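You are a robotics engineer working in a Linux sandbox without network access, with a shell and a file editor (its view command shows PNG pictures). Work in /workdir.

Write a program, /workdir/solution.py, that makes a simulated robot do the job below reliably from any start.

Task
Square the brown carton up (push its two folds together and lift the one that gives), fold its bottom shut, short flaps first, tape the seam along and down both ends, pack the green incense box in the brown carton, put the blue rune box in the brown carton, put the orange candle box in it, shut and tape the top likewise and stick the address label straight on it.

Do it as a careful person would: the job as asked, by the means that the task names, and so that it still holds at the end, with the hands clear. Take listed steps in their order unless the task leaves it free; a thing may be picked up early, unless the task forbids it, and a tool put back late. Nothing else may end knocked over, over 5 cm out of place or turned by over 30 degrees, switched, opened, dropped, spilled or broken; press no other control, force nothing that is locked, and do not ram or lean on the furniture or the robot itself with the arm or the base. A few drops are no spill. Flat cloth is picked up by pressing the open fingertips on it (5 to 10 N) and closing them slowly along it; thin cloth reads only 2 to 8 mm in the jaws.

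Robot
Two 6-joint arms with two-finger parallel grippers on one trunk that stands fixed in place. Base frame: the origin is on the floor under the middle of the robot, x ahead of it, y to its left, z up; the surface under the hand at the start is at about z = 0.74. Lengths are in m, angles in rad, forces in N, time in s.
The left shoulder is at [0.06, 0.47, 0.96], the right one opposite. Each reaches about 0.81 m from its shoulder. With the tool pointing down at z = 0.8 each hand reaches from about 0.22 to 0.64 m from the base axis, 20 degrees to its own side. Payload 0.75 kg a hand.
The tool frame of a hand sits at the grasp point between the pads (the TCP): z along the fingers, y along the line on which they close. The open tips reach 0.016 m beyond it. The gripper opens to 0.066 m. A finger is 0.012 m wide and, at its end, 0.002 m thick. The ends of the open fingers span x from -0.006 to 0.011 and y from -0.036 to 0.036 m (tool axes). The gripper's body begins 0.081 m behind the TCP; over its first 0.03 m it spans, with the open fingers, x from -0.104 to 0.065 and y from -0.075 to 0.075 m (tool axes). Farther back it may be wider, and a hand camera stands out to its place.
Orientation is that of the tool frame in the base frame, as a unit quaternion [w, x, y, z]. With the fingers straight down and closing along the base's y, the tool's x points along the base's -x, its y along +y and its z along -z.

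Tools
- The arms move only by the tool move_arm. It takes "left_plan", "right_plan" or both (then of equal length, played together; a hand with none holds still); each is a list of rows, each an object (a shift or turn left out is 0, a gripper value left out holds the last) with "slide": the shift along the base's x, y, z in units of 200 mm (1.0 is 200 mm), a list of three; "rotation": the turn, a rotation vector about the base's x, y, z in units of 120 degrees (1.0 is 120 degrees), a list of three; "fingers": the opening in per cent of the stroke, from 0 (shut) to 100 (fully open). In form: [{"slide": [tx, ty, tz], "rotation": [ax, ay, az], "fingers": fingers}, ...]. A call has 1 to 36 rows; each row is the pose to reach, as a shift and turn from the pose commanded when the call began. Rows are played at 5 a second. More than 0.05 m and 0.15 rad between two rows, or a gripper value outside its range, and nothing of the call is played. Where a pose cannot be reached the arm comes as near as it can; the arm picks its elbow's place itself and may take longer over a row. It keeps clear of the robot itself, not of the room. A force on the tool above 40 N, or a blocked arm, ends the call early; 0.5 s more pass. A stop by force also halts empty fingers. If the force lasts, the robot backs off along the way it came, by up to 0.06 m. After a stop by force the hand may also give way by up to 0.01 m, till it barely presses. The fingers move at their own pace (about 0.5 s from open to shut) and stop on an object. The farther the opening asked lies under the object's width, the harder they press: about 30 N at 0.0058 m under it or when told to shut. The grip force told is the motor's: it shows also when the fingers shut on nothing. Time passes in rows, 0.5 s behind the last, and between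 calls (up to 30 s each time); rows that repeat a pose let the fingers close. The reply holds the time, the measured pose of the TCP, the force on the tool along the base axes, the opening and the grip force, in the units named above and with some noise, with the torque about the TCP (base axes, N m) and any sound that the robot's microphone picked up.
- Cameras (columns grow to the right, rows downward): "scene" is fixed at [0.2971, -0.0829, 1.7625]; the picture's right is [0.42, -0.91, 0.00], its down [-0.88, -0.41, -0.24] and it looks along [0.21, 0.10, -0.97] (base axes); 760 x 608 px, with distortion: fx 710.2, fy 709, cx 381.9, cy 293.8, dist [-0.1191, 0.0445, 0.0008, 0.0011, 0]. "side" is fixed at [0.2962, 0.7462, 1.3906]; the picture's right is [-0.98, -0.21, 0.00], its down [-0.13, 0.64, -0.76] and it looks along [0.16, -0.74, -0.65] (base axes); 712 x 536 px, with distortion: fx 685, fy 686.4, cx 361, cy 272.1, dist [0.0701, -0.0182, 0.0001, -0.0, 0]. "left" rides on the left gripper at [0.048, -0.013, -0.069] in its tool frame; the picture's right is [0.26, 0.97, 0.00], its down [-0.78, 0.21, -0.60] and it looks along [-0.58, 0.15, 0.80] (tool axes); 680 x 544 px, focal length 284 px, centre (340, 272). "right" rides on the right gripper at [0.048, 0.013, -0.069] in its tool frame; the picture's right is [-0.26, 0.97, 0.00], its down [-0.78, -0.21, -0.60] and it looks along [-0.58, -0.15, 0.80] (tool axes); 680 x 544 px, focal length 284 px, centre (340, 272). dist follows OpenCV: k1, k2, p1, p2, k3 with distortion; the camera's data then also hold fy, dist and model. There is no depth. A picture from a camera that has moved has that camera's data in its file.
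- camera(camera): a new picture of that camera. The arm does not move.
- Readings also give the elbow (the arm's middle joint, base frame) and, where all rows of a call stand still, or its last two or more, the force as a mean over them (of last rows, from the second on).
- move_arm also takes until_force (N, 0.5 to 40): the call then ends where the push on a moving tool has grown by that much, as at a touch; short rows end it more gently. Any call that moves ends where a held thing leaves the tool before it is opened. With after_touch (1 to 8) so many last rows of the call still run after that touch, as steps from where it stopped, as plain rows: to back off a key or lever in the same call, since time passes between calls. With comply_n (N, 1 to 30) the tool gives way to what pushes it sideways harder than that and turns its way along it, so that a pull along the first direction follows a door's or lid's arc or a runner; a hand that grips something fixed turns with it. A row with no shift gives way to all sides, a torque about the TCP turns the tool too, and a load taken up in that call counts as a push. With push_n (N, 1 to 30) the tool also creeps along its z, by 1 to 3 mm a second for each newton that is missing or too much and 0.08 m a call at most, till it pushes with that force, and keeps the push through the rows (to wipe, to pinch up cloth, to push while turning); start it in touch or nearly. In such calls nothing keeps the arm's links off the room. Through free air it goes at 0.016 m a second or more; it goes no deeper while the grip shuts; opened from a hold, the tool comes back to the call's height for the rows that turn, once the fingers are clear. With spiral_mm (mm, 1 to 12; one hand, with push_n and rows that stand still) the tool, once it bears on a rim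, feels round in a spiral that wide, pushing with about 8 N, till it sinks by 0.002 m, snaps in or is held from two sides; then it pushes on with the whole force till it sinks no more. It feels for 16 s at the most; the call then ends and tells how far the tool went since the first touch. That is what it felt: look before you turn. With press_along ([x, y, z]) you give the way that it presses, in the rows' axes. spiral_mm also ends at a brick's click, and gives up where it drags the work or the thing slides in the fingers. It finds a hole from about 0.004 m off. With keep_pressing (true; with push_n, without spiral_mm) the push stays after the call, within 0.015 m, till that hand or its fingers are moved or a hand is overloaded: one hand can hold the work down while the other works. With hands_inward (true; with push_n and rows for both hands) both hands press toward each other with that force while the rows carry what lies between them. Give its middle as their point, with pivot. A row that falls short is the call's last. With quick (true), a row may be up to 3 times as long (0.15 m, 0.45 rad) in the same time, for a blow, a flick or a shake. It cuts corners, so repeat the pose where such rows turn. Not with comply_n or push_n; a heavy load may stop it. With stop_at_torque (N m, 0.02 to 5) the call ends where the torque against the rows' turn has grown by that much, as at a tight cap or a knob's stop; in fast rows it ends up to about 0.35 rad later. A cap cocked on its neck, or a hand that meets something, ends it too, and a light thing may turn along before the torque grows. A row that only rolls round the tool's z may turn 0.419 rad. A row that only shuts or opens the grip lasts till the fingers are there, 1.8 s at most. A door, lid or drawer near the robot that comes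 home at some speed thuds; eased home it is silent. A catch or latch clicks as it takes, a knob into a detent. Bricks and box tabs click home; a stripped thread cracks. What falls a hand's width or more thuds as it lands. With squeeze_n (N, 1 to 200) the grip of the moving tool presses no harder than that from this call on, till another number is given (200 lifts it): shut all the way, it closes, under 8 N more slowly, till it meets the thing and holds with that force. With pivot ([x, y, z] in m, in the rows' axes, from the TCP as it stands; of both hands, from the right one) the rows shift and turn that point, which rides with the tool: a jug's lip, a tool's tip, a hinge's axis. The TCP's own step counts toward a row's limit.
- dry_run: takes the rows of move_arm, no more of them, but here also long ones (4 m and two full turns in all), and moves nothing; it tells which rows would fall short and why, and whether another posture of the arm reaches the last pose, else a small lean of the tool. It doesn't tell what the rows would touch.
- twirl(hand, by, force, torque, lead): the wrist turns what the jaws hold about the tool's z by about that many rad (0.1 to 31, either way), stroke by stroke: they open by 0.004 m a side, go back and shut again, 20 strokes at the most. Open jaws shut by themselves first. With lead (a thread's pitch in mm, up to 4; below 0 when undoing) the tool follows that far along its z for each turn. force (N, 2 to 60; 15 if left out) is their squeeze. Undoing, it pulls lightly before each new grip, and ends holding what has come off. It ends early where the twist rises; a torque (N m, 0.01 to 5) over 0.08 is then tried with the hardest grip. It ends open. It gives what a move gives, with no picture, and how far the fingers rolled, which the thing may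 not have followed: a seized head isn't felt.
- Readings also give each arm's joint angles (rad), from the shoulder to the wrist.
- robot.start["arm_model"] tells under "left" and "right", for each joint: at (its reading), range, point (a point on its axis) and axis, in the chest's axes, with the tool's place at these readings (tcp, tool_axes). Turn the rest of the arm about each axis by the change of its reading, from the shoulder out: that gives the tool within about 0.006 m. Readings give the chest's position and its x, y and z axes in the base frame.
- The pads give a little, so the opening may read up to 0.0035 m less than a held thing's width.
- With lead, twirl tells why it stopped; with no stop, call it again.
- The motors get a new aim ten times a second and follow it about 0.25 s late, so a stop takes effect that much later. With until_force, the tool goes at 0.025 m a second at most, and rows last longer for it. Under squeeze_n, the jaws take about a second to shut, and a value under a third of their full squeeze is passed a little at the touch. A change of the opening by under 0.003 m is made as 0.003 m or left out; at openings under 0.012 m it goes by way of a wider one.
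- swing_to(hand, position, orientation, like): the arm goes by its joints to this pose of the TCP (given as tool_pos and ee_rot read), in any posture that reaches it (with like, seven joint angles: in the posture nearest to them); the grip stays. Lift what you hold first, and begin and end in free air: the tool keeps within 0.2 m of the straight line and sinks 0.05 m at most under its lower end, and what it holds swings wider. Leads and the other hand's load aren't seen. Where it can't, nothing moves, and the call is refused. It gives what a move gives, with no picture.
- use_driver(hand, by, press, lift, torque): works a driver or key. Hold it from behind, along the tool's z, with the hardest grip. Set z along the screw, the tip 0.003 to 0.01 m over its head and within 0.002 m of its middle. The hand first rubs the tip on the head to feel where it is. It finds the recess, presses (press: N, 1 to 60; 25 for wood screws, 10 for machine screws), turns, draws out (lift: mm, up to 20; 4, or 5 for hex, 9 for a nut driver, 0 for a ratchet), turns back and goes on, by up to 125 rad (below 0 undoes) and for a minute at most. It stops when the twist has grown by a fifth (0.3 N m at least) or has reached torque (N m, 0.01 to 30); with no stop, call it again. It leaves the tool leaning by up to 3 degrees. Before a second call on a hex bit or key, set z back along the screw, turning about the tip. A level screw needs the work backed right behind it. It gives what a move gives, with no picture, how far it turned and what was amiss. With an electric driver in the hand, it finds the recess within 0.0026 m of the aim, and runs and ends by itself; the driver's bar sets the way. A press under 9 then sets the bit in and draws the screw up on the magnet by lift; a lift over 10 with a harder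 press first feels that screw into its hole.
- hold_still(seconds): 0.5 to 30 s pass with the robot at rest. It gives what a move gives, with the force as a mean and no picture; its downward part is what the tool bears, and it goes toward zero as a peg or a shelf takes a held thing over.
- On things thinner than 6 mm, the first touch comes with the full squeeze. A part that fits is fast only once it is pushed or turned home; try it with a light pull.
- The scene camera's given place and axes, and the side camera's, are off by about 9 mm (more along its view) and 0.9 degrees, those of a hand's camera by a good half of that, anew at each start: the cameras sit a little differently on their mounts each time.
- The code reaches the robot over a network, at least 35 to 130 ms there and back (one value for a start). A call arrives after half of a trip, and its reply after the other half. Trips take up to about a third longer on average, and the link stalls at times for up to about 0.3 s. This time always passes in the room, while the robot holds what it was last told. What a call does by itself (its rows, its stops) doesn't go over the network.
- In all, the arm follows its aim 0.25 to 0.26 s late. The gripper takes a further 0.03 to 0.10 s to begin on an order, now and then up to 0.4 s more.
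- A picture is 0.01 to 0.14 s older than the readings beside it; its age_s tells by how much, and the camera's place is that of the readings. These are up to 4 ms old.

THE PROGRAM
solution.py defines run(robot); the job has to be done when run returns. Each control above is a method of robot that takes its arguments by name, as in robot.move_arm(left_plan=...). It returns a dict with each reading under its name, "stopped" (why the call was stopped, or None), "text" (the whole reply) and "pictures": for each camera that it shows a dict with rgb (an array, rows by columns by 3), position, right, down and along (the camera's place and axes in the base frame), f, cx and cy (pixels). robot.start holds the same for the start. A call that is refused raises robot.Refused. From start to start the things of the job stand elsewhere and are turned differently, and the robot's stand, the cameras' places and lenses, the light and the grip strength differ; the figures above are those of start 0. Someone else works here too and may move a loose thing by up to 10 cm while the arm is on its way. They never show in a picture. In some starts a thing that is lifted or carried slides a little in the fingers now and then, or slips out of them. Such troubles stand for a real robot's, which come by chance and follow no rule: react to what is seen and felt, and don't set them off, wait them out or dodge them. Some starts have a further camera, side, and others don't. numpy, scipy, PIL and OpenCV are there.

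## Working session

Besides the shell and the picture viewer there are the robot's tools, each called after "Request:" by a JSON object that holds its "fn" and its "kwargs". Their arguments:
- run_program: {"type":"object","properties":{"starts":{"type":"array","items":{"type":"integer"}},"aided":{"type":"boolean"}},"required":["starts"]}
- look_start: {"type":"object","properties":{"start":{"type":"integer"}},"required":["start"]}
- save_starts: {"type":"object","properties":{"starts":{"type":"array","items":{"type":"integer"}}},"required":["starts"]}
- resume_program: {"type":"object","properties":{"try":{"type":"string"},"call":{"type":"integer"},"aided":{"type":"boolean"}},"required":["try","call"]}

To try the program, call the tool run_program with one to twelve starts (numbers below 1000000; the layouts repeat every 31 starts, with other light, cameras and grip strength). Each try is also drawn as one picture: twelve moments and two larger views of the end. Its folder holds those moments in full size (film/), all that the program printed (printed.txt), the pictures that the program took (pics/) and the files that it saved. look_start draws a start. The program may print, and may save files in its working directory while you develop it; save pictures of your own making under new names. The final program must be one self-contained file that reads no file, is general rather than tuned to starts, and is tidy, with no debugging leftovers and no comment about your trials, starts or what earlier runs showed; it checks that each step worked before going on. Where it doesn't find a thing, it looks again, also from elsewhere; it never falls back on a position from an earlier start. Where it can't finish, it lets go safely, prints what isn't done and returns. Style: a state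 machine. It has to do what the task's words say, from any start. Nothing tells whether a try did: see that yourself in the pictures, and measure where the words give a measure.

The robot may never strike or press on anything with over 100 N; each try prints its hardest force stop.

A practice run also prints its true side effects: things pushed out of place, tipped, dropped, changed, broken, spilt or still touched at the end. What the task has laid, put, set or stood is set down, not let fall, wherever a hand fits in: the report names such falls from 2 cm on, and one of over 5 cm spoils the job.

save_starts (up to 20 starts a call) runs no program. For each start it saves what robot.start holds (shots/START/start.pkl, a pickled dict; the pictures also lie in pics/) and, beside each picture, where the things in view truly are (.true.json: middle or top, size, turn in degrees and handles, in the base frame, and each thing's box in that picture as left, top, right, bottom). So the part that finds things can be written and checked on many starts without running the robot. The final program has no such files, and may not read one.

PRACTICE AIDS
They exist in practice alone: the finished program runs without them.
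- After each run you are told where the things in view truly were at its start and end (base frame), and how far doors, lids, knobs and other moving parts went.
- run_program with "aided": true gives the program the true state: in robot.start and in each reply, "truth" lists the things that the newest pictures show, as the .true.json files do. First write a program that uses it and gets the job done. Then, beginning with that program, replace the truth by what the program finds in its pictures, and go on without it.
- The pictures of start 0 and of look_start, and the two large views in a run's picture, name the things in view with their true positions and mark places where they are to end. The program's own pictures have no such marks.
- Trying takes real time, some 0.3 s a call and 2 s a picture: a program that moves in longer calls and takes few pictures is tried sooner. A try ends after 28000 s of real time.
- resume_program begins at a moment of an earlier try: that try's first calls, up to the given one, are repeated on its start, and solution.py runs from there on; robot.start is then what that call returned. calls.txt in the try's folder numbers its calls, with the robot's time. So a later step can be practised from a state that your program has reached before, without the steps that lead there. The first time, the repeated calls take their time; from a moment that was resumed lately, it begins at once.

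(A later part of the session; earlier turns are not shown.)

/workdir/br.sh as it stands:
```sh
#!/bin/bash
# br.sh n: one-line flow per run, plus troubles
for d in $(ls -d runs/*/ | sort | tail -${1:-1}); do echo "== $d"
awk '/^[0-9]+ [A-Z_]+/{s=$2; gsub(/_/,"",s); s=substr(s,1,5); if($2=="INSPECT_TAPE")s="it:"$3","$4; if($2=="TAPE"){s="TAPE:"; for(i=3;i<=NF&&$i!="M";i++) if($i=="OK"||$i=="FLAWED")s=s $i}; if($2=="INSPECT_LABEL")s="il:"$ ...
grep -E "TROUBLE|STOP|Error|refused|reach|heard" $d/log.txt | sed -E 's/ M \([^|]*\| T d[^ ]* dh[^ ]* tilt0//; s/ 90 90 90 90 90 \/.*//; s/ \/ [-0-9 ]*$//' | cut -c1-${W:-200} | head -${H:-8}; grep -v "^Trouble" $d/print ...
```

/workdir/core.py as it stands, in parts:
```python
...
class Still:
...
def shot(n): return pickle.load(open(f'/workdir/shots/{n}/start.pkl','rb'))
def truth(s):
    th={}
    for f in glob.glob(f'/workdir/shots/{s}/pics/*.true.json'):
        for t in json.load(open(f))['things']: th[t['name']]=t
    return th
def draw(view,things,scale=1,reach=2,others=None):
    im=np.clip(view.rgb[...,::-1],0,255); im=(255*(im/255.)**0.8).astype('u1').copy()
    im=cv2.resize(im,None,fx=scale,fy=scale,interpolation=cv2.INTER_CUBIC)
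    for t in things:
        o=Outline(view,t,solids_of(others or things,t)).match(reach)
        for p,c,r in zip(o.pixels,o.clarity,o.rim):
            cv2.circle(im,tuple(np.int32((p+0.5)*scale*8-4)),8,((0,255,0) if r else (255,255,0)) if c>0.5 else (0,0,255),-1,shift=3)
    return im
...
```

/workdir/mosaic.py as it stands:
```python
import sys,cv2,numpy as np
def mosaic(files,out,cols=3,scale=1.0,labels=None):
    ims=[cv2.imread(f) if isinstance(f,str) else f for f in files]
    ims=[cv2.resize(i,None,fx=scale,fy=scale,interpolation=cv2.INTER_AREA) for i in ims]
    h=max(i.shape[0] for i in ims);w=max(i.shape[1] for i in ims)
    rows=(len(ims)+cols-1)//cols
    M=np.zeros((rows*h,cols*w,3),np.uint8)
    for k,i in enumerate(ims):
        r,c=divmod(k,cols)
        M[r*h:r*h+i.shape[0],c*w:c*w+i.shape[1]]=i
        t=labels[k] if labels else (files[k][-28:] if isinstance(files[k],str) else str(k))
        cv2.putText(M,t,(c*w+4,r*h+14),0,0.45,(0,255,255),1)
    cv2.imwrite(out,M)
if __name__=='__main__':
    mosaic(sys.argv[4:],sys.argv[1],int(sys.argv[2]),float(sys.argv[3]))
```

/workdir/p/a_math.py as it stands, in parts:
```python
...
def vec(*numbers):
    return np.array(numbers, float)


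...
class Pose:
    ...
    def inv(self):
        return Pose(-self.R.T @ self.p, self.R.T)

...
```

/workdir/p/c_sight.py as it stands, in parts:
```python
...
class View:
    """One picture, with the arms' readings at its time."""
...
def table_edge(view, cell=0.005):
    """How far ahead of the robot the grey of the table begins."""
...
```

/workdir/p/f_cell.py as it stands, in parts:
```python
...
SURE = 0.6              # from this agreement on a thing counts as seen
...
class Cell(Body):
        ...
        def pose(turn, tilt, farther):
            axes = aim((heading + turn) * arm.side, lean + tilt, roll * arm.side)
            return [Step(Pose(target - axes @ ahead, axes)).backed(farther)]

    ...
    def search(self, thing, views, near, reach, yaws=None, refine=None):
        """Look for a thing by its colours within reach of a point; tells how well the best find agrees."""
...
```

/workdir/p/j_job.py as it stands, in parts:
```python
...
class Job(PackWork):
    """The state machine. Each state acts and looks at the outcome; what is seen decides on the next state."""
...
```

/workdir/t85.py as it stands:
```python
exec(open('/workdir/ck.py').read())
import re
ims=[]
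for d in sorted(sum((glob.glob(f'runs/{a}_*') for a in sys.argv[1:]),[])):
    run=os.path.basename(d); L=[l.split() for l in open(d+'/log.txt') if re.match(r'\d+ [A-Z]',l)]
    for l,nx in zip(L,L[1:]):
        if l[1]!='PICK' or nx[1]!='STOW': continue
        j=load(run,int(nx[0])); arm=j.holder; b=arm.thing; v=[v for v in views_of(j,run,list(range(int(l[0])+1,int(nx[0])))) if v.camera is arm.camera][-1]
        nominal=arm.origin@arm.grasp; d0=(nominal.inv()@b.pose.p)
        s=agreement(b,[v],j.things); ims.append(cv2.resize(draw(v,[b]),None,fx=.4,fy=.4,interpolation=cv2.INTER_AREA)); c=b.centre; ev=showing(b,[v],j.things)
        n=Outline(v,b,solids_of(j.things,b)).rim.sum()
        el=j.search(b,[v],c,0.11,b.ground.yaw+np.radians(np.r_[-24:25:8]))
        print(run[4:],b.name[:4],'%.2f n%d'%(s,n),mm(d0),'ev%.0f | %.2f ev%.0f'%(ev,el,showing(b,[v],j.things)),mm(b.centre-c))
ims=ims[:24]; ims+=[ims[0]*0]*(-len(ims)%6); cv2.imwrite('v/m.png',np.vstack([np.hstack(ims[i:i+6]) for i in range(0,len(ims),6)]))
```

View /workdir/start0/pics/000_side.png

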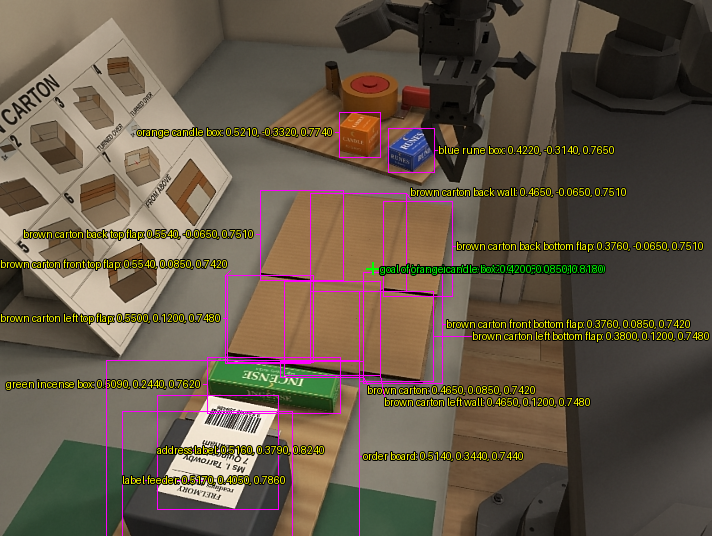

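```bash
cd /workdir && cat t86.py | head -40; grep -n "def make_gun" -A32 p/b_things.py; head -12 runs/142_start1144/log.txt | cut -c1-200; grep -n "GUN\|TAPE" runs/142_start1144/log.txt | cut -c1-200
```

```text
exec(open('/workdir/core.py').read())
for n in range(1000,1159):
    S=shot(n); j=Job(Still(S)); T={**truth(n%31),**truth(n)}
    view=View(j.scene,S['pictures']['scene'],j.arms); j.edge=table_edge(view); out=['e%.2f'%j.edge]
    s=j.search(j.leaflet,[view],(j.edge+0.47,0),0.15,np.radians(np.r_[-36:37:6])); out.append('lf%.2f'%s)
    if s>SURE/2: j.things.append(j.leaflet)
    def go(t,name,*a):
        s=j.search(t,[view],*a)
        if s>SURE: j.things.append(t)
        c=t.pose.p if t is j.feeder else t.centre
        e=norm((c-vec(*T[name]['centre']))[:2]) if name in T else np.nan
        out.append(f"{name.split()[0][:3]}{s:.2f}"+('*' if s<=SURE else '' if not e>0.06 or t is j.carton and e<0.11 else '!%.2f'%e))
    for t,name in [(b,b.name) for b in j.boxes]+[(j.feeder,'address label'),(j.gun,'red tape gun')]: go(t,name,(0.5,0),0.7)
    for tray,thing in zip(j.trays,(j.feeder,j.gun)):
        s=j.search(tray,[view],thing.centre,0.13); out.append('tr%.2f'%s)
        if s>SURE/2: j.things.append(tray)
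    go(j.carton,'brown carton',(0.45,0),0.25)
    print(n,n%31,*out,flush=True)
221:def make_gun():
222-    """The tape gun about its roller: x from the handle to the roller, y to the roll, z up as it lies."""
223-    return Thing("tape gun", [Solid((-0.229, 0.032, 0), (0.129, 0.02, 0.03), "red"),
224-                              Solid((-0.105, 0.059, 0), (0.074, 0.074, 0.05), "red", drum=True),
225-                              Solid((-0.105, 0.059, 0), (0.107, 0.107, 0.048), "tape", drum=True),
226-                              Solid((0, 0, 0), (0.025, 0.025, 0.052), "dark", drum=True),
227-                              Solid((-0.09, 0.02, -0.0275), (0.19, 0.05, 0.003))],
228-                 Pose(Z * (TRAY + 0.029)), weight=5.9, balance=(-0.12, 0.04, 0))
229-
230-
231-def make_label():
232-    """The label, x from its free end inwards."""
233-    return Thing("address label", [Solid(Pose(), (LABEL_LENGTH, LABEL_WIDTH, 0.0006), "white")], symmetry=math.pi)
234-
235-
236-def make_feeder():
237-    """The feeder about its label."""
238-    return Thing("label feeder", make_label().parts + [Solid((0.03, 0, -0.0385), (0.109, 0.118, 0.073), "dark")],
239-                 Pose(Z * FEEDER_TOP))
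240-
241-
242-def make_tray(name, length, width):
243-    return Thing(name, [Solid(Pose(), (length, width, TRAY - TABLE), "card")], Pose(Z * (TRAY + TABLE) / 2), math.pi)
244-
245-
246-def make_leaflet():
247-    """The leaflet about the middle of its foot; it leans towards x."""
248-    sheet = Pose(R=Ry(rad(30))) @ Pose(Z * 0.15)
249-    return Thing("leaflet", [Solid(sheet, (0.003, 0.42, 0.3), "white")], Pose(Z * (TABLE + 0.004)))
0 SURVEY M (401,35,818) h174 2 0 0 0 0 | T d(-5,1,-0) dh0.5 tilt0 2 0 -0 0 0 / 0 -0 0 0
59 LINE_UP cf0.96 w0.99 M (462,-24,818) h114 2 0 0 0 0 | T d(-3,1,-0) dh0.6 tilt0 2 0 -0 0 0 / 0 -0 0 -1
74 LINE_UP cf0.88 w0.99 M (460,-39,818) h98 2 0 0 0 0 | T d(-3,2,-0) dh0.6 tilt0 2 0 -0 0 0 / 0 1 0 -1
88 SQUARE cf0.90 feel(0,-2) w0.94 M (466,-90,818) h98 77 0 0 0 0 | T d(-3,1,-0) dh0.3 tilt0 77 0 -0 0 0 / 0 1 0 -1
115 STAND cf0.78 w0.94 M (422,1,866) h92 85 -9 -10 0 0 | T d(-3,1,-0) dh0.5 tilt0 85 -8 -9 1 0 / 0 1 0 -1
138 TRUE_UP cf0.76 w0.94 M (420,-3,866) h89 89 -9 -9 -0 1 | T d(-3,1,-0) dh0.5 tilt0 90 -9 -9 1 0 / 0 1 1 -1
160 BEND cf0.95 w0.88 M (422,-4,866) h90 88 31 32 -0 1 | T d(-3,1,-0) dh0.6 tilt0 88 31 30 1 0 / 0 1 1 1
174 SHORT_FLAPS cf0.75 w0.87 M (423,-5,866) h89 87 59 60 -0 1 | T d(-3,1,-0) dh0.6 tilt0 87 60 59 -1 -1 / 0 1 1 0
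188 LONG_FLAPS cf0.76 w0.84 M (422,4,866) h90 90 87 87 32 34 | T d(-2,1,0) dh0.3 tilt0 90 85 85 35 33 / 0 1 1 1
226 CREASE cf0.88 w0.62 M (417,8,866) h98 90 87 87 43 46 | T d(-1,1,-0) dh0.8 tilt1 90 86 86 44 44 / 0 1 1 1
240 TURN cf0.89 w0.91 M (453,-72,866) h124 90 87 87 43 46 | T d(-4,1,-0) dh0.5 tilt0 90 86 86 43 43 / 0 1 0 1
252 TAKE_GUN cf0.69 w21.8 M (453,-72,866) h124 90 87 87 43 46 | T d(-4,1,0) dh0.6 tilt0 90 86 86 43 43 / 0 1 0 1
12:252 TAKE_GUN cf0.69 w21.8 M (453,-72,866) h124 90 87 87 43 46 | T d(-4,1,0) dh0.6 tilt0 90 86 86 43 43 / 0 1 0 1
13:268 TAPE rg0.80/16(-3,2,-3) cf0.81 OK M (455,-71,866) h124 90 90 90 90 90 | T d(-3,2,0) dh0.3 tilt0 90 90 90 90 90 / 0 1 0 1
14:327 INSPECT_TAPE #################0.58 #####0.63 M (453,-71,866) h124 90 90 90 90 90 | T d(-5,1,0) dh0.7 tilt0 90 90 90 90 90 / 0 1 0 1
15:330 PUT_GUN tr0.91 M (453,-71,866) h124 90 90 90 90 90 | T d(-5,1,0) dh0.7 tilt0 90 90 90 90 90 / 0 1 0 1
33:622 TAKE_GUN cf0.74 w21.8 M (472,-88,793) h124 90 87 87 44 45 | T d(-4,1,1) dh0.3 tilt0 90 86 86 44 44 / 90 90 90 90
34:636 TAPE rg0.78/16(-1,1,-3) cf0.93 OK M (473,-87,793) h124 90 90 90 90 90 | T d(-3,3,1) dh0.5 tilt0 90 90 90 90 90 / 90 90 90 90
35:692 INSPECT_TAPE #################0.53 #####0.58 M (472,-89,793) h124 90 90 90 90 90 | T d(-4,1,1) dh0.7 tilt0 90 90 90 90 90 / 90 90 90 90
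36:695 PUT_GUN tr0.91 M (472,-89,793) h124 90 90 90 90 90 | T d(-4,1,1) dh0.7 tilt0 90 90 90 90 90 / 90 90 90 90
```

```bash
cd /workdir && cat p/h_tape.py
```

```text
# ------------------------------------------------------------------ taping

ON_WALL, ON_TOP, TAIL = HALF_LENGTH + ROLLER, BOARD - 0.0005 + ROLLER, -0.046     # places of the roller's middle
BRINK, LANDING = -0.007, -0.099                         # at the top of an end, and at the start of the seam
PRIED = ((0.0001, 0.0003, 0.002, 0.004, 0.008), (0, 2, 9, 16, 25))      # jaws' extra opening, gun's turn in them
DESCENTS = ((2, 0), (6, 4), (10, 4), (10, 7), (14, 4), (14, 7), (18, 7), (23, 7), (30, 7))   # the gun's slope and bank
TAPE_SHOWS = 0.18                                       # by so much tape is stronger in colour than card
SLIPPING = (0.008, 0.003, 0.008, 0.025, 0.07, 0.025)    # spreads of a thing's pose between the fingers
LEANS = (-15, -8, -22)                                  # of the fingers on the gun's handle


def gun_grip(lean):
    """The tool in the gun's frame: only the pads are on the handle, as near to the roll as leaves that free to turn."""
    return touch(Pose(), vec(-0.177 + 0.0008 * lean, 0.032, -0.0135), aim(0, lean, 180)).pose


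class Strip:
    """The gun hand's steps for a strip: up the right end, along the seam, down the left end, and the cut.

    A push across the gun pries the jaws open, so on the ends it lies as flat as the table and the arm allow:
    at the slopes steep and low at the strip's ends, and flatter towards the top. On the left end it may bank,
    which lifts the wrist over the robot's base.
    """

    def __init__(self, top, grasp, steep, low, bank):
        self.top, self.grasp, self.bank = top, grasp, bank
        self.steep, self.low = (steep, min(176, steep + 18)), (low, max(-4, low - 16))
        self.along = self.level = 0.0       # how far off the carton has been felt to be

    def at(self, x, z, slope=92, ahead=0.0, down=0.0, bank=0.0):
        upright = Pose((x + self.along, 0, z + self.level), Rx(rad(-90)) @ Rz(rad(180 - slope)))
        gun = self.top @ Pose(R=Rx(rad(bank))) @ upright
        return Step(gun @ self.grasp.inv(), self.top.R @ vec(ahead, 0, -down), self.grasp.p)

    def up(self, z, force=0.0, off=0.0):
        return self.at(-ON_WALL - off, z, np.interp(z, (TAIL, 0), self.steep), force)

    def down(self, z, force=0.0, off=0.0):
        return self.at(ON_WALL + off, z, np.interp(z, (TAIL, 0), self.low), -force, bank=self.bank)

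    def roller(self, hand, sag):
        """Where the roller is, by the pose of the hand and the degrees that the gun sags between the jaws."""
        hand = self.top.inv() @ hand
        lever = hand.R @ self.grasp.p
        return hand.p + Ry(math.copysign(rad(sag), lever[0])) @ lever - vec(self.along, 0, self.level)

    def lower(self):
        return [self.at(-ON_WALL - 0.025, 0.03), self.up(0, off=0.025), self.up(TAIL, off=0.016)]

    def hop(self, x, z):
        """From there on the right end to over the seam. Rolled flat round the edge, the gun would cut its tape."""
        return [self.at(x - 0.005, z, self.steep[1]), self.at(x - 0.006, z + 0.012, self.steep[1] - 15),
                self.at(-ON_WALL + 0.004, 0.03, 120), self.at(LANDING - 0.002, 0.028, 98)]

    def land(self, x):
        return [self.at(x, ON_TOP, 98), self.at(x + 0.002, ON_TOP, 98, 1.5, 8)]

    def begin(self):
        at = self.at
        return [at(-0.085, ON_TOP, 98, 1, 10), at(-0.02, ON_TOP, 95, 1, 10),
                at(-0.01, ON_TOP), at(-0.008, ON_TOP + 0.012)]

    def go_on(self):
        at = self.at
        return [at(-0.018, ON_TOP + 0.008), at(-0.016, ON_TOP), at(-0.012, ON_TOP, 90, 0, 9),
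                at(0.054, ON_TOP, 68, 0, 9), at(0.114, ON_TOP, 50, 0, 8), at(0.123, ON_TOP, 47, 0, 3),
                at(0.138, ON_TOP, 22 + self.low[1] / 2), self.down(BRINK, off=0.014)]

    def cut(self):
        at = self.at
        return [at(ON_WALL, TAIL, 66, -3, bank=self.bank), at(ON_WALL + 0.04, TAIL, 66), at(ON_WALL + 0.045, 0.07, 68)]

    def steps(self):
        return (self.lower() + [self.up(TAIL)] + self.hop(-ON_WALL, BRINK) + self.begin() + self.go_on()
                + [self.down(BRINK), self.down(TAIL)] + self.cut())


def holding_shut(top, lean):
    """The other hand's steps: its open fingers press both long flaps down, one on either side of the seam."""
    def at(x, z, force=0.0):
        return touch(top, vec(x, 0, z), aim(180, lean), REAR_CORNER, -Z * force)

    return [at(0.05, 0.075), at(0.05, 0.05), at(0.05, 0.003, 18), at(0.05, 0.006), at(0.055, 0.04), at(0.1, 0.05)]


def bracing(top, x, heading, lean, push=0.0):
    """Then it steadies the carton from the far flap, beside the tape."""
    def at(z, force=0.0):
        return touch(top, vec(x, -0.058, z), aim(heading, lean), REAR_CORNER, -Z * force)

    return [at(0.035), at(0.003), at(0.003, push), at(0.003), at(0.04)]


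class TapeWork(CartonWork):
    """Fetching the tape gun, taping the seam with it and putting it back."""

    def __init__(self, robot):
        super().__init__(robot)
        self.gun_home = None            # where the gun belongs while it is in use

    def regrasp(self, arm, views, pivots):
        """Learn how the thing in a hand lies. It may have slid along its x, and pivoted by one of these angles."""
        held, pin, pivot, slide = Thing(arm.thing.name, arm.thing.parts, arm.grasp), Pose(X * 0.003), 0, 0

        def score(pivot, slide):
            held.put(arm.pose @ pin @ Pose(R=Ry(rad(pivot))) @ pin.inv() @ Pose(arm.grasp.R[:, 0] * slide), SLIPPING)
            return showing(held, views, self.things)

        for _ in range(2):
            pivot = max(pivots, key=lambda pivot: score(pivot, slide))
            slide = max(np.r_[-0.012:0.04:0.004], key=lambda slide: score(pivot, slide))
        score(pivot, slide)
        fit([held], views, self.things, (12, 8, 4, 2))
        seen = agreement(held, views, self.things) > SURE * 0.7
        if seen:
            arm.carry(arm.thing, arm.pose.inv() @ held.pose)
        return seen

    def take(self, arm, thing, grasp, least):
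        """Close a hand on a thing that it has been put around."""
        self.grip([arm], 0)
        if arm.width < least:
            raise Trouble(f"the {arm.hand} hand has missed the {thing.name}")
        arm.carry(thing, grasp)
        arm.origin = arm.aim
        self.things = [other for other in self.things if other is not thing]

    def release(self, arm, opening):
        arm.carry(None)
        self.grip([arm], opening)

    # -------------------------------------------------------------- the gun

    def carry_gun(self, goal):
        """Take the gun to a posture so that its weight twists it least between the pads.

        If need be, the wrist turns over on the way while it is nearly straight and the forearm nearly level.
        """
        arm = self.right
        start, detours = arm.goal, [[]]
        for lift, pitch, share in around((0.3, 0, 0.6, -0.3), (0, 0.15, 0.3, -0.15), (0.5, 0, 1)):
            level = (start[0] + (goal[0] - start[0]) * share, lift, math.pi / 2 - lift - pitch)
            detours.append([vec(*level, q[3], math.copysign(0.25, q[4]), q[5]) for q in (start, goal)])

        def cost(vias):
            ends = [start, *vias, goal]
            R = arm.fk(np.vstack([np.linspace(a, b, 12) for a, b in zip(ends, ends[1:])])).R
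            twist = np.abs((np.cross(R @ arm.load[1], Z) * R[..., 1]).sum(-1)).max() * self.gun.weight
            return max(twist, 0.15) + 0.004 * np.abs(np.diff(ends, axis=0)).sum()

        self.travel(arm, goal, detours=sorted(detours, key=cost))

    def tipping(self, home, lying, hanging, twist, towards, swivel, tilt):
        """Steps from over the lying gun to the lifted one, given the grip for either. It is first stood up on its toe.

        Where the wrist cannot turn far enough, the gun lies a little twisted about the grip.
        """
        home = home @ flat_pose(*lying.p[:2], rad(twist)) @ Pose(-lying.p * (1, 1, 0))
        corners, side = np.vstack([part.corners() for part in self.gun.parts]), Rz(rad(towards)) @ X
        toe, steps = corners[np.argmax(corners @ (side - Z))], []
        for t in np.linspace(0, 1, 7):
            gun = Pose(toe, Rz(rad(swivel) * t ** 1.5) @ rv(np.cross(Z, side) * rad(tilt) * t)) @ Pose(-toe)
            gun = gun.moved(Z * (corners[:, 2].min() - (gun @ corners)[:, 2].min()))
            steps.append(Step(home @ gun @ lying.toward(hanging, t)))
        return ([steps[0].moved(home.R @ vec(-0.005, 0, 0.055))] + steps
                + [steps[-1].moved(Z * 0.03), steps[-1].moved(Z * 0.08)])

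    def gun_way(self, home, grips):
        """The best way to take the gun from a pose, or lay it there, with one of these pairs of grips."""
        arm, gun = self.right, self.gun
        solids, touchable = self.surroundings(gun, *self.trays), [self.table] + solids_of(self.trays)
        held = gun.balls(grips[0][1].inv())

        def room(postures):
            return np.minimum(clearance(arm.cover(postures, 0.04), solids, touchable),
                              clearance(arm.cover(postures, 0.02, held), solids) + 0.005)

        options = around(range(len(grips)), (0, 8, -8, 15, -15), (0, 25, -25, 50, -50, 65, -65), range(-120, 121, 30),
                         (79, 70))
        way = best_way(arm, lambda k, *rest: self.tipping(home, *grips[k], *rest), options, room,
                       strays((0, 0, 0, 0, 79), (0.04, 0.006, 0.001, 0.0008, 0.012)))
        if way is None:
            raise NoWay("the tape gun is out of reach")
        return way

    def fetching(self):
        """The best way to take the gun from where it lies, and the grip that it gives."""
        grips = [(gun_grip(lean),) * 2 for lean in LEANS]
        way = self.gun_way(self.gun.pose, grips)
        return way, grips[way.option[0]][0]

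    def take_gun(self):
        arm, gun = self.right, self.gun
        self.spot(gun)
        way, grip = self.fetching()
        self.approach({arm: way}, 0.04)
        self.confirm(gun, arm)
        steps = self.tipping(gun.pose, grip, grip, *way.option[1:])
        self.follow({arm: [steps[1].toward(steps[0], 0.25)]}, 0.015)
        self.settle(arm)
        self.follow({arm: [steps[1].moved(-Z * 0.001)]}, 0.004)
        self.take(arm, gun, grip.inv(), 0.012)
        self.gun_home = self.gun_home or gun.pose
        arm.load = (Z * 4, arm.grasp @ vec(-0.175, 0.04, 0))
        self.follow({arm: steps[2:-2]}, 0.012)
        arm.carry(gun, arm.grasp)
        self.follow({arm: steps[-2:]}, 0.012)

    def put_gun_back(self):
        """Stand the gun on its toe and lay it down; if need be, it pivots between the pads as it goes down."""
        arm, gun = self.right, self.gun
        grip = arm.grasp.inv()
        way = self.gun_way(self.gun_home, [(grip, grip)] + [(Pose(grip.p, gun_grip(lean).R), grip) for lean in LEANS])
        self.carry_gun(way.postures[-1])
        self.follow({arm: [way.steps[-2], way.steps[-3].moved(Z * 0.012)]}, 0.02)
        self.settle(arm)
        self.follow({arm: way.steps[-3:-2]}, 0.004)
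        arm.load = (Z * 4, arm.grasp @ vec(-0.175, 0.04, 0))
        self.follow({arm: way.steps[-4:0:-1]}, 0.012)
        gun.put(self.gun_home @ gun.rest.inv())
        self.release(arm, 0.04)
        self.follow({arm: way.steps[:1]})
        self.things.append(gun)
        self.rest(arm)
        if self.track(gun, self.visit(arm, gun.centre) + [self.picture(self.scene)]) < SURE:
            self.spot(gun)
        astray = norm(gun.centre - self.gun_home @ gun.pose.inv() @ gun.centre)
        if astray > 0.04 or gun.pose.gap(self.gun_home)[1] > rad(26):
            raise Trouble("the tape gun has not come to lie in its place")
        self.gun_home = None

    # -------------------------------------------------------------- the seam

    def taping_ways(self, grasp):
        """Ways for the gun hand, and for the other one holding and bracing."""
        left, right, carton = self.left, self.right, self.carton
        if abs(wrap(carton.ground.yaw - rad(132))) > rad(25):
            raise NoWay("the carton is turned the wrong way for taping")
        held, solids = self.gun.balls(grasp), self.obstacles(carton, self.gun)
        tape = best_way(right, lambda *slopes: Strip(carton.top, grasp, *slopes).steps(),
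                        [(steep, *rest) for steep in (172, 162, 152, 147, 141, 134) for rest in DESCENTS],
                        lambda postures: clearance(right.cover(postures, 0.02, held), solids),
                        strays((172, 2, 0), (0.002, 0.012, 0.008)), enough=0.006)
        if tape is None:
            raise NoWay("the seam is out of the gun's reach")
        along = (carton.top.inv() @ right.fk(tape.postures[::3]).p)[:, 0]
        first, second = [swept(right.cover(tape.postures[::3][part], 0.02, held))
                         for part in (along < 0, along > -0.06)]
        hold = self.plan(left, lambda lean: holding_shut(carton.top, lean), around((45, 55, 35, 25)),
                         strays(45, [0.003]), moving=[carton], opening=STROKE, other=first, least=-0.005)
        brace = self.plan(left, lambda *option: bracing(carton.top, *option),
                          around((-0.03, 0.02, 0.06), (135, 120, 150), (58, 50, 66)),
                          strays((-0.03, 135, 58), (0.5, 0.002, 0.004)), moving=[carton], other=second, least=-0.005)
        return {"tape": tape, "hold": hold, "brace": brace}

    def taping_place(self):
        def place(ahead, aside, turn):
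            return flat_pose(max(0.455, self.edge + 0.08) + ahead, aside, rad(124 + turn))

        return self.place_for(partial(self.taping_ways, self.fetching()[1].inv()),
                              around((0, 0.02, 0.04, -0.02), (-0.07, -0.09, -0.05, -0.025, 0, 0.03), (0, 8, 16)), place,
                              strays((0.02, -0.09, 0) if self.carton.bottom_shut else (0, -0.07, 0), (1.5, 1.5, 0.003)))

    def poise_gun(self):
        """Hang the gun beside the seam's end. It pivots between the pads as it is carried, so look how it hangs."""
        left, right = self.left, self.right
        for pivots in (np.r_[-60:40:3], np.r_[-6:7:3], (0,)):
            self.carry_gun(self.taping_ways(right.grasp)["tape"].postures[0])
            self.settle(right)
            before, roll = right.grasp, right.pose @ right.grasp @ self.gun.parts[1].pose.p
            views = self.glance(left, roll, 0.27, deg(self.carton.ground.yaw) - 205, 55) + [self.picture(self.scene)]
            if not self.regrasp(right, views, pivots):
                raise Trouble("the tape gun is not to be made out in the hand")
            if before.gap(right.grasp)[0] < 0.008:
                break

    def tape(self, push):
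        """Lay one strip, while the other hand steadies the carton with that push.

        The strip is sound if it rips off the roll low on the first end and does not snap from there to the cut.
        """
        left, right, carton = self.left, self.right, self.carton
        self.poise_gun()
        tape, hold, brace = self.taping_ways(right.grasp).values()
        holds = self.come_to(carton, {left: hold}, STROKE)[left]
        strip, width = Strip(carton.top, right.grasp, *tape.option), right.width

        def roller():
            return strip.roller(right.pose, np.interp(right.width - width, *PRIED))

        def go(steps, pace=0.008):
            self.follow({right: steps}, pace)

        def roll(wall, z, goal, force):
            """Meet an end wall at a height and roll along it to another; gives what is heard up to each height."""
            self.settle(right)
            go([wall(z), wall(z, 2)])
            for _ in range(2):
                if roller()[2] > -0.002:        # the tape has drawn it up onto the edge
                    go([wall(z, off=0.008), wall(z - 0.009, off=0.008), wall(z - 0.009), wall(z - 0.009, 2)])
                    z -= 0.009
            x, way, sounds = roller()[0], np.sign(goal - z), []
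            strip.along += np.clip(x - math.copysign(ON_WALL, x), -0.012, 0.012)
            go([wall(z, force - 1)])
            for _ in range(14):
                height = roller()[2]
                sounds.append((height, self.listen()))
                if (goal - height) * way < 0.003:
                    break
                z += way * np.clip((goal - height) * way * 0.8, 0.004, 0.011)
                go([wall(z, force)])
            return sounds

        self.follow({left: holds[1:3]}, 0.006)
        carton.expect(**{name: (90, 0) for name in carton.FLAPS})
        go(strip.lower(), 0.015)
        self.listen()
        first = roll(strip.up, TAIL, BRINK, 8)
        go(strip.hop(*roller()[::2]))
        self.settle(right)
        go(strip.land(LANDING))
        if roller()[0] < 0.004 - HALF_LENGTH:
            go([strip.at(LANDING, 0.026, 98)] + strip.land(LANDING + 0.008))
        strip.level += np.clip(roller()[2] - ON_TOP, -0.006, 0.006)
        go(strip.begin())

        self.follow({left: holds[3:]}, 0.012)
        self.travel(left, brace.postures[0], 0)
        braces = bracing(carton.top, *brace.option, push)
        self.follow({left: braces[1:3]}, 0.008)
        go(strip.go_on())
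        last = roll(strip.down, BRINK - 0.002, TAIL + 0.004, np.interp(right.squeeze, (23, 33), (5.5, 7)))
        go(strip.cut())
        self.follow({left: braces[3:]}, 0.01)
        self.carry_gun(tape.postures[0])
        return (any(sound for height, sound in first if height < TAIL + 0.014)
                and not any("snap" in sound for height, sound in first + last if height > TAIL + 0.014))

    def tape_shows(self, views, line, aside):
        """How much stronger in colour a line on the carton is than the card so far aside (nan where hidden)."""
        points = self.carton.top @ (line[:, None] + Y * vec(-0.007, 0.007, -aside, aside)[:, None])
        votes = []
        for view in views:
            seen, strength = view.shows(points), View.sample(view.strength, view.project(points))
            card = np.median(strength[:, 2:][seen[:, 2:]]) if seen[:, 2:].any() else np.nan
            votes.append(np.where(seen[:, :2].all(1), strength[:, :2].min(1) - card, np.nan))
        return np.fmax.reduce(votes)

    def look_at_tape(self):
        """Whether tape covers the whole seam, and whether it goes down the left end; also reads the long flaps."""
        carton, views = self.carton, self.look_round()
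        share = self.locate(views, **{name: (90, 0) for name in carton.FLAPS})
        seam = self.tape_shows(views, np.linspace((-0.1, 0, BOARD), (0.1, 0, BOARD), 17), 0.062)
        if share < SURE or (seam > TAPE_SHOWS).mean() < 0.3:
            if self.locate(views, near=(50, 25), far=(50, 25)) < SURE:
                raise Trouble("the carton is not as expected")
            return False, False
        facing = [view for view in views if (carton.top.inv() @ view.pose.p)[0] > HALF_LENGTH + 0.08] or views
        tail = self.tape_shows(facing, np.linspace((HALF_LENGTH, 0, -0.008), (HALF_LENGTH, 0, -0.036), 5), 0.05)
        return not (seam < TAPE_SHOWS).any(), not (tail < TAPE_SHOWS).any()
```

```bash
cd /workdir && export OMP_NUM_THREADS=1 OPENBLAS_NUM_THREADS=1 && cat > t89.py <<'E'
exec(open('/workdir/core.py').read())
ims=[]
for n in (1035,1038,1066,1068,1088,1144):
    S=shot(n); j=Job(Still(S)); T={**truth(n%31),**truth(n)}
    view=View(j.scene,S['pictures']['scene'],j.arms); j.edge=table_edge(view)
    s=j.search(j.leaflet,[view],(j.edge+0.47,0),0.15,np.radians(np.r_[-36:37:6]))
    if s>SURE/2: j.things.append(j.leaflet)
    for t in j.boxes+[j.feeder,j.gun]:
        s=j.search(t,[view],(0.5,0),0.7)
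        if s>SURE: j.things.append(t)
    t=T['red tape gun']
    print(n,s,j.gun.pose.inv()@vec(*t['centre']),j.gun.pose.inv()@vec(*t['handles'][0]), [np.round((b.centre-vec(*T[b.name]['centre']))*1e3) for b in j.boxes])
    cv2.imwrite(f'v/g{n}.png',draw(view,j.things)); ims.append(f'v/g{n}.png')
mosaic('v/m.png',3,0.7,ims)
E
python3 t89.py
```

```text
1035 0.9710144927536232 [-0.1496  0.0872  0.    ] [-0.2429  0.0701  0.    ] [array([-15.,  22.,   0.]), array([-23.,  38.,   0.]), array([-21.,  39.,   0.])]
1038 0.9066666666666666 [-0.1808  0.076   0.    ] [-0.275   0.0646  0.    ] [array([ -7., -30.,   0.]), array([-149.,  146.,    0.]), array([ -5., -42.,   0.])]
1066 0.9772727272727273 [-0.1676  0.0566  0.    ] [-0.2611  0.0411  0.    ] [array([-26.,  -1.,   0.]), array([-29.,   1.,   0.]), array([-29.,   1.,   0.])]
1068 0.8961730522088723 [-0.1672  0.0587  0.    ] [-0.2604  0.0408  0.    ] [array([-22.,  18.,   0.]), array([-25.,  10.,   0.]), array([-24.,   8.,   0.])]
1088 0.9120879120879121 [-0.1827  0.0436  0.    ] [-0.2763  0.0245  0.    ] [array([ 351., -437.,    0.]), array([-24.,  40.,   0.]), array([-22.,  38.,   0.])]
1144 0.929284869295671 [-0.1694  0.0375  0.    ] [-0.2628  0.0211  0.    ] [array([-25.,  19.,   0.]), array([-13.,  26.,   0.]), array([-14.,  23.,   0.])][ WARN:0@11.542] global loadsave.cpp:275 findDecoder imread_('m'): can't open/read file: check file path/integrity
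[ WARN:0@11.542] global loadsave.cpp:275 findDecoder imread_('n'): can't open/read file: check file path/integrity
[ WARN:0@11.542] global loadsave.cpp:275 findDecoder imread_('g'): can't open/read file: check file path/integrity
Traceback (most recent call last):
  File "/workdir/t89.py", line 14, in <module>
    mosaic('v/m.png',3,0.7,ims)
    ~~~~~~^^^^^^^^^^^^^^^^^^^^^
  File "/workdir/mosaic.py", line 4, in mosaic
    ims=[cv2.resize(i,None,fx=scale,fy=scale,interpolation=cv2.INTER_AREA) for i in ims]
         ~~~~~~~~~~^^^^^^^^^^^^^^^^^^^^^^^^^^^^^^^^^^^^^^^^^^^^^^^^^^^^^^^
cv2.error: OpenCV(4.12.0) :-1: error: (-5:Bad argument) in function 'resize'
> Overload resolution failed:
>  - Argument 'fx' can not be treated as a double
>  - Argument 'fx' can not be treated as a double
```

```bash
cd /workdir && export OMP_NUM_THREADS=1 OPENBLAS_NUM_THREADS=1 && cat ed.py && grep -n "class Solid" -A32 p/b_things.py && ./br.sh 8 | cut -c1-260 | head -70; python3 t85.py 144 | tail -30
```

```text
def sub(f,a,b):
    f='/workdir/p/'+[x for x in __import__('os').listdir('/workdir/p') if x.startswith(f)][0]
    s=open(f).read(); assert s.count(a)==1,(f,a,s.count(a)); open(f,'w').write(s.replace(a,b))
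def between(f,a,b,new):
    """replace from the start of a up to the start of b"""
    f='/workdir/p/'+[x for x in __import__('os').listdir('/workdir/p') if x.startswith(f)][0]
    s=open(f).read(); assert s.count(a)==1,(f,a,s.count(a)); i=s.index(a); j=s.index(b,i+1) if b else len(s); open(f,'w').write(s[:i]+new+s[j:])
19:class Solid:
20-    """A box shape, or a drum about its z: the pose of its middle, its size and its colour."""
21-
22-    def __init__(self, pose, size, colour=None, drum=False):
23-        self.pose = pose if isinstance(pose, Pose) else Pose(pose)
24-        self.half, self.colour, self.drum = np.asarray(size, float) / 2, colour, drum
25-
26-    def placed(self, frame):
27-        return Solid(frame @ self.pose, self.half * 2, self.colour, self.drum)
28-
29-    def distance(self, points):
30-        """Signed distance of points from its surface."""
31-        local = (points - self.pose.p) @ self.pose.R
32-        d = np.abs(local) - self.half
33-        if self.drum:
34-            d[..., 0], d[..., 1] = np.hypot(local[..., 0], local[..., 1]) - self.half[0], -1
35-        return np.linalg.norm(np.maximum(d, 0), axis=-1) + np.minimum(d.max(axis=-1), 0)
36-
37-    def corners(self):
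38-        if self.drum:
39-            return self.pose @ self.edges(0.02)[0]
40-        return self.pose @ (self.half * np.array(list(itertools.product((-1, 1), repeat=3))))
41-
42-    def edges(self, step):
43-        """Points along its edges and the edges' directions, in its own frame."""
44-        if self.drum:
45-            angle = ramp(0, 2 * math.pi, min(0.6, step / self.half[0]))
46-            rim = Rz(np.tile(angle, 2))
47-            return rim[..., 0] * self.half[0] + np.repeat([Z, -Z], len(angle), 0) * self.half[2], rim[..., 1]
48-        points, directions = [], []
49-        for axis in np.flatnonzero(self.half > step / 2):
50-            along, n = np.eye(3)[axis], round(2 * self.half[axis] / step)
51-            run = ((np.arange(n) + 0.5) / n * 2 - 1)[:, None] * along
== runs/144_start1034/
SURVE LINEU SQUAR STAND TRUEU BEND SHORT LONGF CREAS TURN TAKEG TAPE:OK it:##0.58,##0.54 PUTGU TURN TIPOV STAND SPREA SPREA PICK STOW PICK STOW PICK STOW SHORT LONGF CREAS TURN TAKEG TAPE:OK it:##0.57,##0.46 PUTGU PEEL STICK il:True addre(4,23,53)0 M-0.3 
  #596 swing_to was refused: it found no way there; nothing moved
The job is done.
== runs/144_start1061/
SURVE SQUAR STAND TRUEU BEND SHORT LONGF CREAS TURN TAKEG TAPE:FLAWED it:##0.58,##0.45 TAPE:OK it:##0.61,##0.48 PUTGU TURN TIPOV STAND SPREA SPREA PICK STOW PICK STOW PICK STOW SHORT LONGF CREAS TURN TAKEG TAPE:OK it:##0.57,##0.58 PUTGU TURN PEEL STICK il:True
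The job is done.
== runs/144_start1080/
SURVE LINEU SQUAR STAND BEND SHORT LONGF CREAS TURN TAKEG TAPE:OK it:##0.58,##0.52 PUTGU TURN TIPOV STAND SPREA SPREA PICK!385 RECOV PICK STOW PICK STOW PICK STOW SHORT LONGF CREAS TURN TAKEG TAPE:OK it:##0.57,##0.59 PUTGU PEEL STICK il:True addre(5,-22,53)0 M
  #286 swing_to was refused: it found no way there; nothing moved
385 PICK TROUBLE #393 the green incense box is not where it was ['come_to', 'confirm', 'doubt'] last0.00 90 -42 -42 -41 -39
The job is done.
== runs/144_start1081/
SURVE LINEU SQUAR!74 RECOV LINEU SQUAR STAND TRUEU BEND SHORT LONGF CREAS TURN TAKEG TAPE:OK it:##0.63,##0.62 PUTGU TURN TIPOV STAND SPREA SPREA PICK!452 RECOV PICK STOW PICK STOW PICK STOW SHORT LONGF CREAS TURN TAKEG TAPE:FLAWED it:##0.60,##0.58 TAPE:OK it:#
74 SQUARE TROUBLE #96 the carton has stayed flat ['square'] cf0.89 feel(1,-2) last0.89 2 0 -0 0 -0
452 PICK TROUBLE #458 the green incense box is not where it was ['come_to', 'confirm', 'doubt'] last0.23 90 -41 -41 -40 -38
The job is done.
== runs/144_start1093/
SURVE LINEU SQUAR STAND TRUEU BEND SHORT LONGF CREAS TURN TAKEG TAPE:OK it:##0.62,##0.50 PUTGU TURN TIPOV STAND SPREA SPREA PICK STOW PICK STOW PICK STOW SHORT LONGF CREAS TURN TAKEG TAPE:OK it:##0.59,##0.51 PUTGU PEEL STICK il:True addre(6,-22,53)-0 M-0.5 
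The job is done.
== runs/144_start1100/
SURVE LINEU LINEU SQUAR STAND BEND SHORT LONGF CREAS TURN TAKEG TAPE:OK it:##0.56,##0.53 PUTGU TURN TIPOV STAND SPREA SPREA PICK STOW PICK STOW PICK!464 RECOV PICK STOW SHORT LONGF CREAS TURN TAKEG TAPE:OK it:##0.49,##0.56 PUTGU PEEL STICK il:True addre(-3,-20
  #479 STOP stopped in row 9 (right hand): the held thing left the tool; the commanded pose is now the measured one
464 PICK TROUBLE #479 stopped in row 9 (right hand): the held thing left the tool; the commanded pose is now the measured one ['follow', 'play', 'check'] cf1.00 cf0.97 w54.3 last0.97 90 -41 -41 -40 -3
The job is done.
== runs/144_start1115/
SURVE LINEU SQUAR STAND TRUEU BEND SHORT LONGF CREAS TURN TAKEG TAPE:OK it:##0.62,##0.51 PUTGU TURN TIPOV STAND!366 RECOV STAND!382 RECOV STAND!398 RECOV 
  #370 right hand out of reach, approached as far as the arm can row 14 (row 14: the arm would meet the robot's body; short by 0.006 m and 0.017 rad)
366 STAND TROUBLE #370 right hand out of reach, approached as far as the arm can ['pass_through', 'play', 'check'] last0.99 90 0 -0 0 0
  #386 right hand out of reach, approached as far as the arm can row 14 (row 14: the arm would meet the robot's body; short by 0.006 m and 0.017 rad)
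382 STAND TROUBLE #386 right hand out of reach, approached as far as the arm can ['pass_through', 'play', 'check'] last0.99 90 0 -0 0 0
  #402 right hand out of reach, approached as far as the arm can row 14 (row 14: the arm would meet the robot's body; short by 0.01 m and 0.017 rad)
398 STAND TROUBLE #402 right hand out of reach, approached as far as the arm can ['pass_through', 'play', 'check'] last0.99 90 0 -0 0 0
== runs/144_start1128/
SURVE LINEU SQUAR LINEU LINEU SQUAR STAND TRUEU BEND SHORT LONGF CREAS TURN TAKEG TAPE:FLAWED it:##0.48,##0.53 TAPE:OK it:##0.53,##0.53 PUTGU TURN TIPOV STAND SPREA SPREA PICK STOW PICK STOW PICK STOW SHORT LONGF CREAS TURN TAKEG TAPE:FLAWED it:##0.58,##0.56 T
The job is done.
start1034 gree 0.98 n45 (1,0,-0) ev28 | 0.96 ev28 (0,-7,0)
start1034 blue 1.00 n43 (0,-0,0) ev30 | 0.93 ev25 (4,0,0)
start1034 oran 1.00 n39 (0,-0,0) ev28 | 1.00 ev28 (-0,0,0)
start1061 gree 1.00 n39 (-1,0,-0) ev23 | 1.00 ev23 (0,1,0)
start1061 blue 0.83 n42 (-2,0,0) ev25 | 0.83 ev25 (0,0,0)
start1061 oran 1.00 n40 (0,0,0) ev28 | 1.00 ev28 (-0,0,0)
start1080 gree 0.97 n61 (-0,-0,0) ev41 | 0.98 ev41 (0,0,0)
start1080 blue 0.98 n58 (-1,1,0) ev38 | 0.98 ev29 (-0,0,0)
start1080 oran 1.00 n40 (-0,0,0) ev28 | 1.00 ev28 (0,0,0)
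start1081 gree 0.95 n43 (-0,0,-0) ev29 | 0.89 ev29 (-1,1,0)
start1081 blue 1.00 n42 (0,0,0) ev29 | 1.00 ev29 (0,0,0)
start1081 oran 1.00 n40 (-0,0,-0) ev28 | 1.00 ev28 (-0,-0,0)
start1093 gree 0.96 n40 (-1,0,-0) ev23 | 0.96 ev24 (0,1,0)
start1093 blue 1.00 n42 (2,-0,-0) ev28 | 0.79 ev22 (0,4,0)
start1093 oran 1.00 n40 (-0,-0,-0) ev28 | 1.00 ev28 (-0,0,0)
start1100 gree 0.90 n39 (-4,-0,0) ev22 | 0.87 ev22 (-2,0,0)
start1100 blue 1.00 n42 (0,0,0) ev29 | 1.00 ev29 (-0,0,0)
start1100 oran 1.00 n40 (0,-0,-0) ev28 | 1.00 ev28 (0,-0,0)
start1128 gree 0.93 n42 (-1,0,0) ev26 | 0.93 ev25 (-0,0,0)
start1128 blue 1.00 n43 (0,-0,0) ev30 | 0.95 ev26 (0,-5,0)
start1128 oran 1.00 n40 (-0,-0,0) ev29 | 1.00 ev29 (0,-0,0)
```

```bash
cd /workdir && cat p/j_job.py
```

```text
# ------------------------------------------------------------------ the job

class State(Enum):
    SURVEY = "find the things"
    LINE_UP = "line the flat carton up"
    SQUARE = "square the carton"
    STAND = "stand the carton up"
    TRUE_UP = "shear the carton till it is true"
    TURN = "turn the carton"
    BEND = "bend the short flaps"
    SHORT_FLAPS = "fold the short flaps"
    LONG_FLAPS = "fold the long flaps"
    CREASE = "press the long flaps in"
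    TAKE_GUN = "take the tape gun"
    TAPE = "tape the seam"
    PUT_GUN = "put the tape gun back"
    INSPECT_TAPE = "inspect the tape"
    TIP_OVER = "tip the carton over"
    SPREAD = "spread the top flaps"
    PICK = "pick a box up"
    STOW = "put a box into the carton"
    PEEL = "take the label"
    STICK = "stick the label on"
    INSPECT_LABEL = "inspect the label"
    RECOVER = "let go and look again"
    DONE = "done"


class Job(PackWork):
    """The state machine. Each state acts and looks at the outcome; what is seen decides on the next state."""

    PATIENCE = 15       # visits to any one state

    def __init__(self, robot):
        super().__init__(robot)
        self.surveyed = self.tape_laid = self.labelled = False
        self.goal = None                # the place that the carton is to be taken to
        self.guises = []                # the carton before and after the step that went wrong
        self.dropped = []               # boxes that have slipped from the fingers
        self.strips = []                # whether each of those on the seam in work has sounded right
        self.tries = 0                  # that are left with the present grip on the tape gun
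        self.visits = Counter()

    # -------------------------------------------------------------- transitions

    @property
    def holder(self):
        return next((arm for arm in self.arms if arm.thing), None)

    @property
    def unpacked(self):
        return [box for box in self.boxes if box not in self.carton.contents]

    def unspread(self):
        """Two opposite flaps that are still in the way of packing, if any."""
        pairs = (("far", "near"), ("left", "right"))
        return next((names for names in pairs if max(map(self.carton.flap, names)) > -25), None)

    def off_station(self):
        """The station if the carton stands too far from it; else None."""
        shift, turn = self.footing.gap(self.station())
        return None if shift < 0.03 and turn < rad(9) else self.station()

    def by_way_of(self, place, state):
        """That state, unless the carton has to be taken to a place first."""
        self.goal = place
        return state if place is None else State.LINE_UP if self.carton.lying else State.TURN

    def due(self):
        """The state that comes next, by what is known of the things."""
        carton, held = self.carton, self.holder and self.holder.thing
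        if not self.surveyed:
            return State.SURVEY
        folded = min(carton.flap("near"), carton.flap("far"))
        if self.tape_laid:
            return State.INSPECT_TAPE
        if held is self.gun:
            return State.TAPE if self.tries and not carton.taped and folded >= CREASED else State.PUT_GUN
        if held:
            return State.STICK if held is self.label else State.STOW
        if self.gun_home:
            return State.TAKE_GUN
        if carton.lying and carton.skew < 65:
            return self.by_way_of(self.berth() if carton.skew < 20 else None, State.SQUARE)
        if carton.lying:
            return State.STAND
        if carton.skew < 87 - 4 * self.visits[State.TRUE_UP] and carton.flap("left") < BENT:
            return State.TRUE_UP
        if carton.bottom_shut and self.unpacked:
            return self.by_way_of(self.off_station(), State.SPREAD if self.unspread() else State.PICK)
        if not carton.taped:
            tucked = min(carton.flap("left"), carton.flap("right"))
            if tucked < max(45, 58 - 4 * self.visits[State.SHORT_FLAPS]):
                loose = tucked < BENT and not carton.bottom_shut
                return self.by_way_of(self.off_station(), State.BEND if loose else State.SHORT_FLAPS)
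            if folded < CREASED:
                return self.by_way_of(self.off_station(), State.LONG_FLAPS if folded < BENT else State.CREASE)
            return self.by_way_of(self.taping_place(), State.TAKE_GUN)
        if not carton.bottom_shut:
            return self.by_way_of(self.tipping_place(), State.TIP_OVER)
        if self.label_laid:
            return State.INSPECT_LABEL
        return State.DONE if self.labelled else self.by_way_of(self.labelling_place(), State.PEEL)

    # -------------------------------------------------------------- actions

    def do(self, state):
        actions = {
            State.SURVEY: self.begin,
            State.LINE_UP: lambda: self.line_up(self.goal),
            State.SQUARE: self.square,
            State.STAND: self.stand,
            State.TRUE_UP: self.stand,
            State.TURN: lambda: self.turn(self.goal),
            State.BEND: self.bend_short_flaps,
            State.SHORT_FLAPS: self.fold_short_flaps,
            State.LONG_FLAPS: self.fold_long_flaps,
            State.CREASE: self.crease_long_flaps,
            State.TAKE_GUN: self.arm_with_gun,
            State.TAPE: self.seal,
            State.PUT_GUN: self.put_gun_back,
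            State.INSPECT_TAPE: self.inspect_tape,
            State.TIP_OVER: self.tip_over,
            State.SPREAD: lambda: self.spread(self.unspread()),
            State.PICK: lambda: self.pick(self.unpacked[0]),
            State.STOW: lambda: self.stow(self.holder),
            State.PEEL: self.peel,
            State.STICK: self.stick,
            State.INSPECT_LABEL: self.inspect_label,
            State.RECOVER: self.recover,
        }
        actions[state]()

    def begin(self):
        for arm in self.arms:
            self.resume(arm)
        self.rest()
        self.survey()
        self.surveyed = True

    def arm_with_gun(self):
        self.tries = 3
        self.take_gun()

    def seal(self):
        """Lay a strip; every other one with less push on the carton, lest the flaps that it stands on give way.

        With the seam out of reach, the gun is to go back for a fresh start.
        """
        self.tries -= 1
        try:
            self.strips.append(self.tape(13 if len(self.strips) % 2 else 22))
        except NoWay:
            self.tries = 0
            raise
        self.tape_laid = True

    def inspect_tape(self):
        """One sound strip will do. Flawed ones mend each other, so less is asked the more there are."""
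        covered, down_the_end = self.look_at_tape()
        count, self.tape_laid = len(self.strips), False
        if covered and (down_the_end or count > 4) and (self.strips[-1] or count > 2):
            self.carton.taped, self.strips = True, []

    def inspect_label(self):
        self.labelled, self.label_laid = self.label_is_on(), False

    def recover(self):
        """Let go of what is not being carried, draw back, and look what has become of things."""
        for arm in self.arms:
            if arm.thing and arm.thing is not self.label and arm.width < 0.005:
                self.dropped += [arm.thing] * (arm.thing in self.boxes)
                arm.carry(None)
            if not arm.thing and (arm.width > 0.001 or self.label_laid):
                self.grip([arm], min(STROKE, arm.width + 0.02))
            self.withdraw(arm)
            self.resume(arm)
        if self.surveyed:
            self.reread(self.guises)
        while self.dropped:
            self.retrieve(self.dropped[0])
            self.dropped.pop(0)

    def wind_up(self):
        """Put back what is still held, take the hands clear and say what is not done."""
        carton = self.carton
        for action in (self.put_gun_back if self.right.thing is self.gun else
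                       lambda: self.holder and self.put_down(self.holder), self.rest):
            try:
                action()
            except FAULTS as trouble:
                print(f"Trouble as I wound up: {trouble}")
        done = {"square the carton": carton.skew > 65, "shut and tape its bottom": carton.bottom_shut or carton.taped,
                **{f"pack the {box.name}": box in carton.contents for box in self.boxes},
                "shut and tape its top": carton.bottom_shut and carton.taped, "stick the label on": self.labelled,
                "put the tape gun back": not self.gun_home}
        undone = [step for step, is_done in done.items() if not is_done]
        print("Not done: " + "; ".join(undone) if undone else "The job is done.")

    def run(self):
        state = self.due()
        while state is not State.DONE and self.visits[state] < self.PATIENCE:
            self.visits[state] += 1
            before = self.carton.guise
            try:
                self.do(state)
                before = self.carton.guise
                state = self.due()
            except FAULTS as trouble:
                print(f"Trouble as I tried to {state.value}: {trouble}")
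                if state is not State.RECOVER:
                    self.guises = [self.carton.guise, before]
                state = State.RECOVER
        self.wind_up()


def run(robot):
    Job(robot).run()
```

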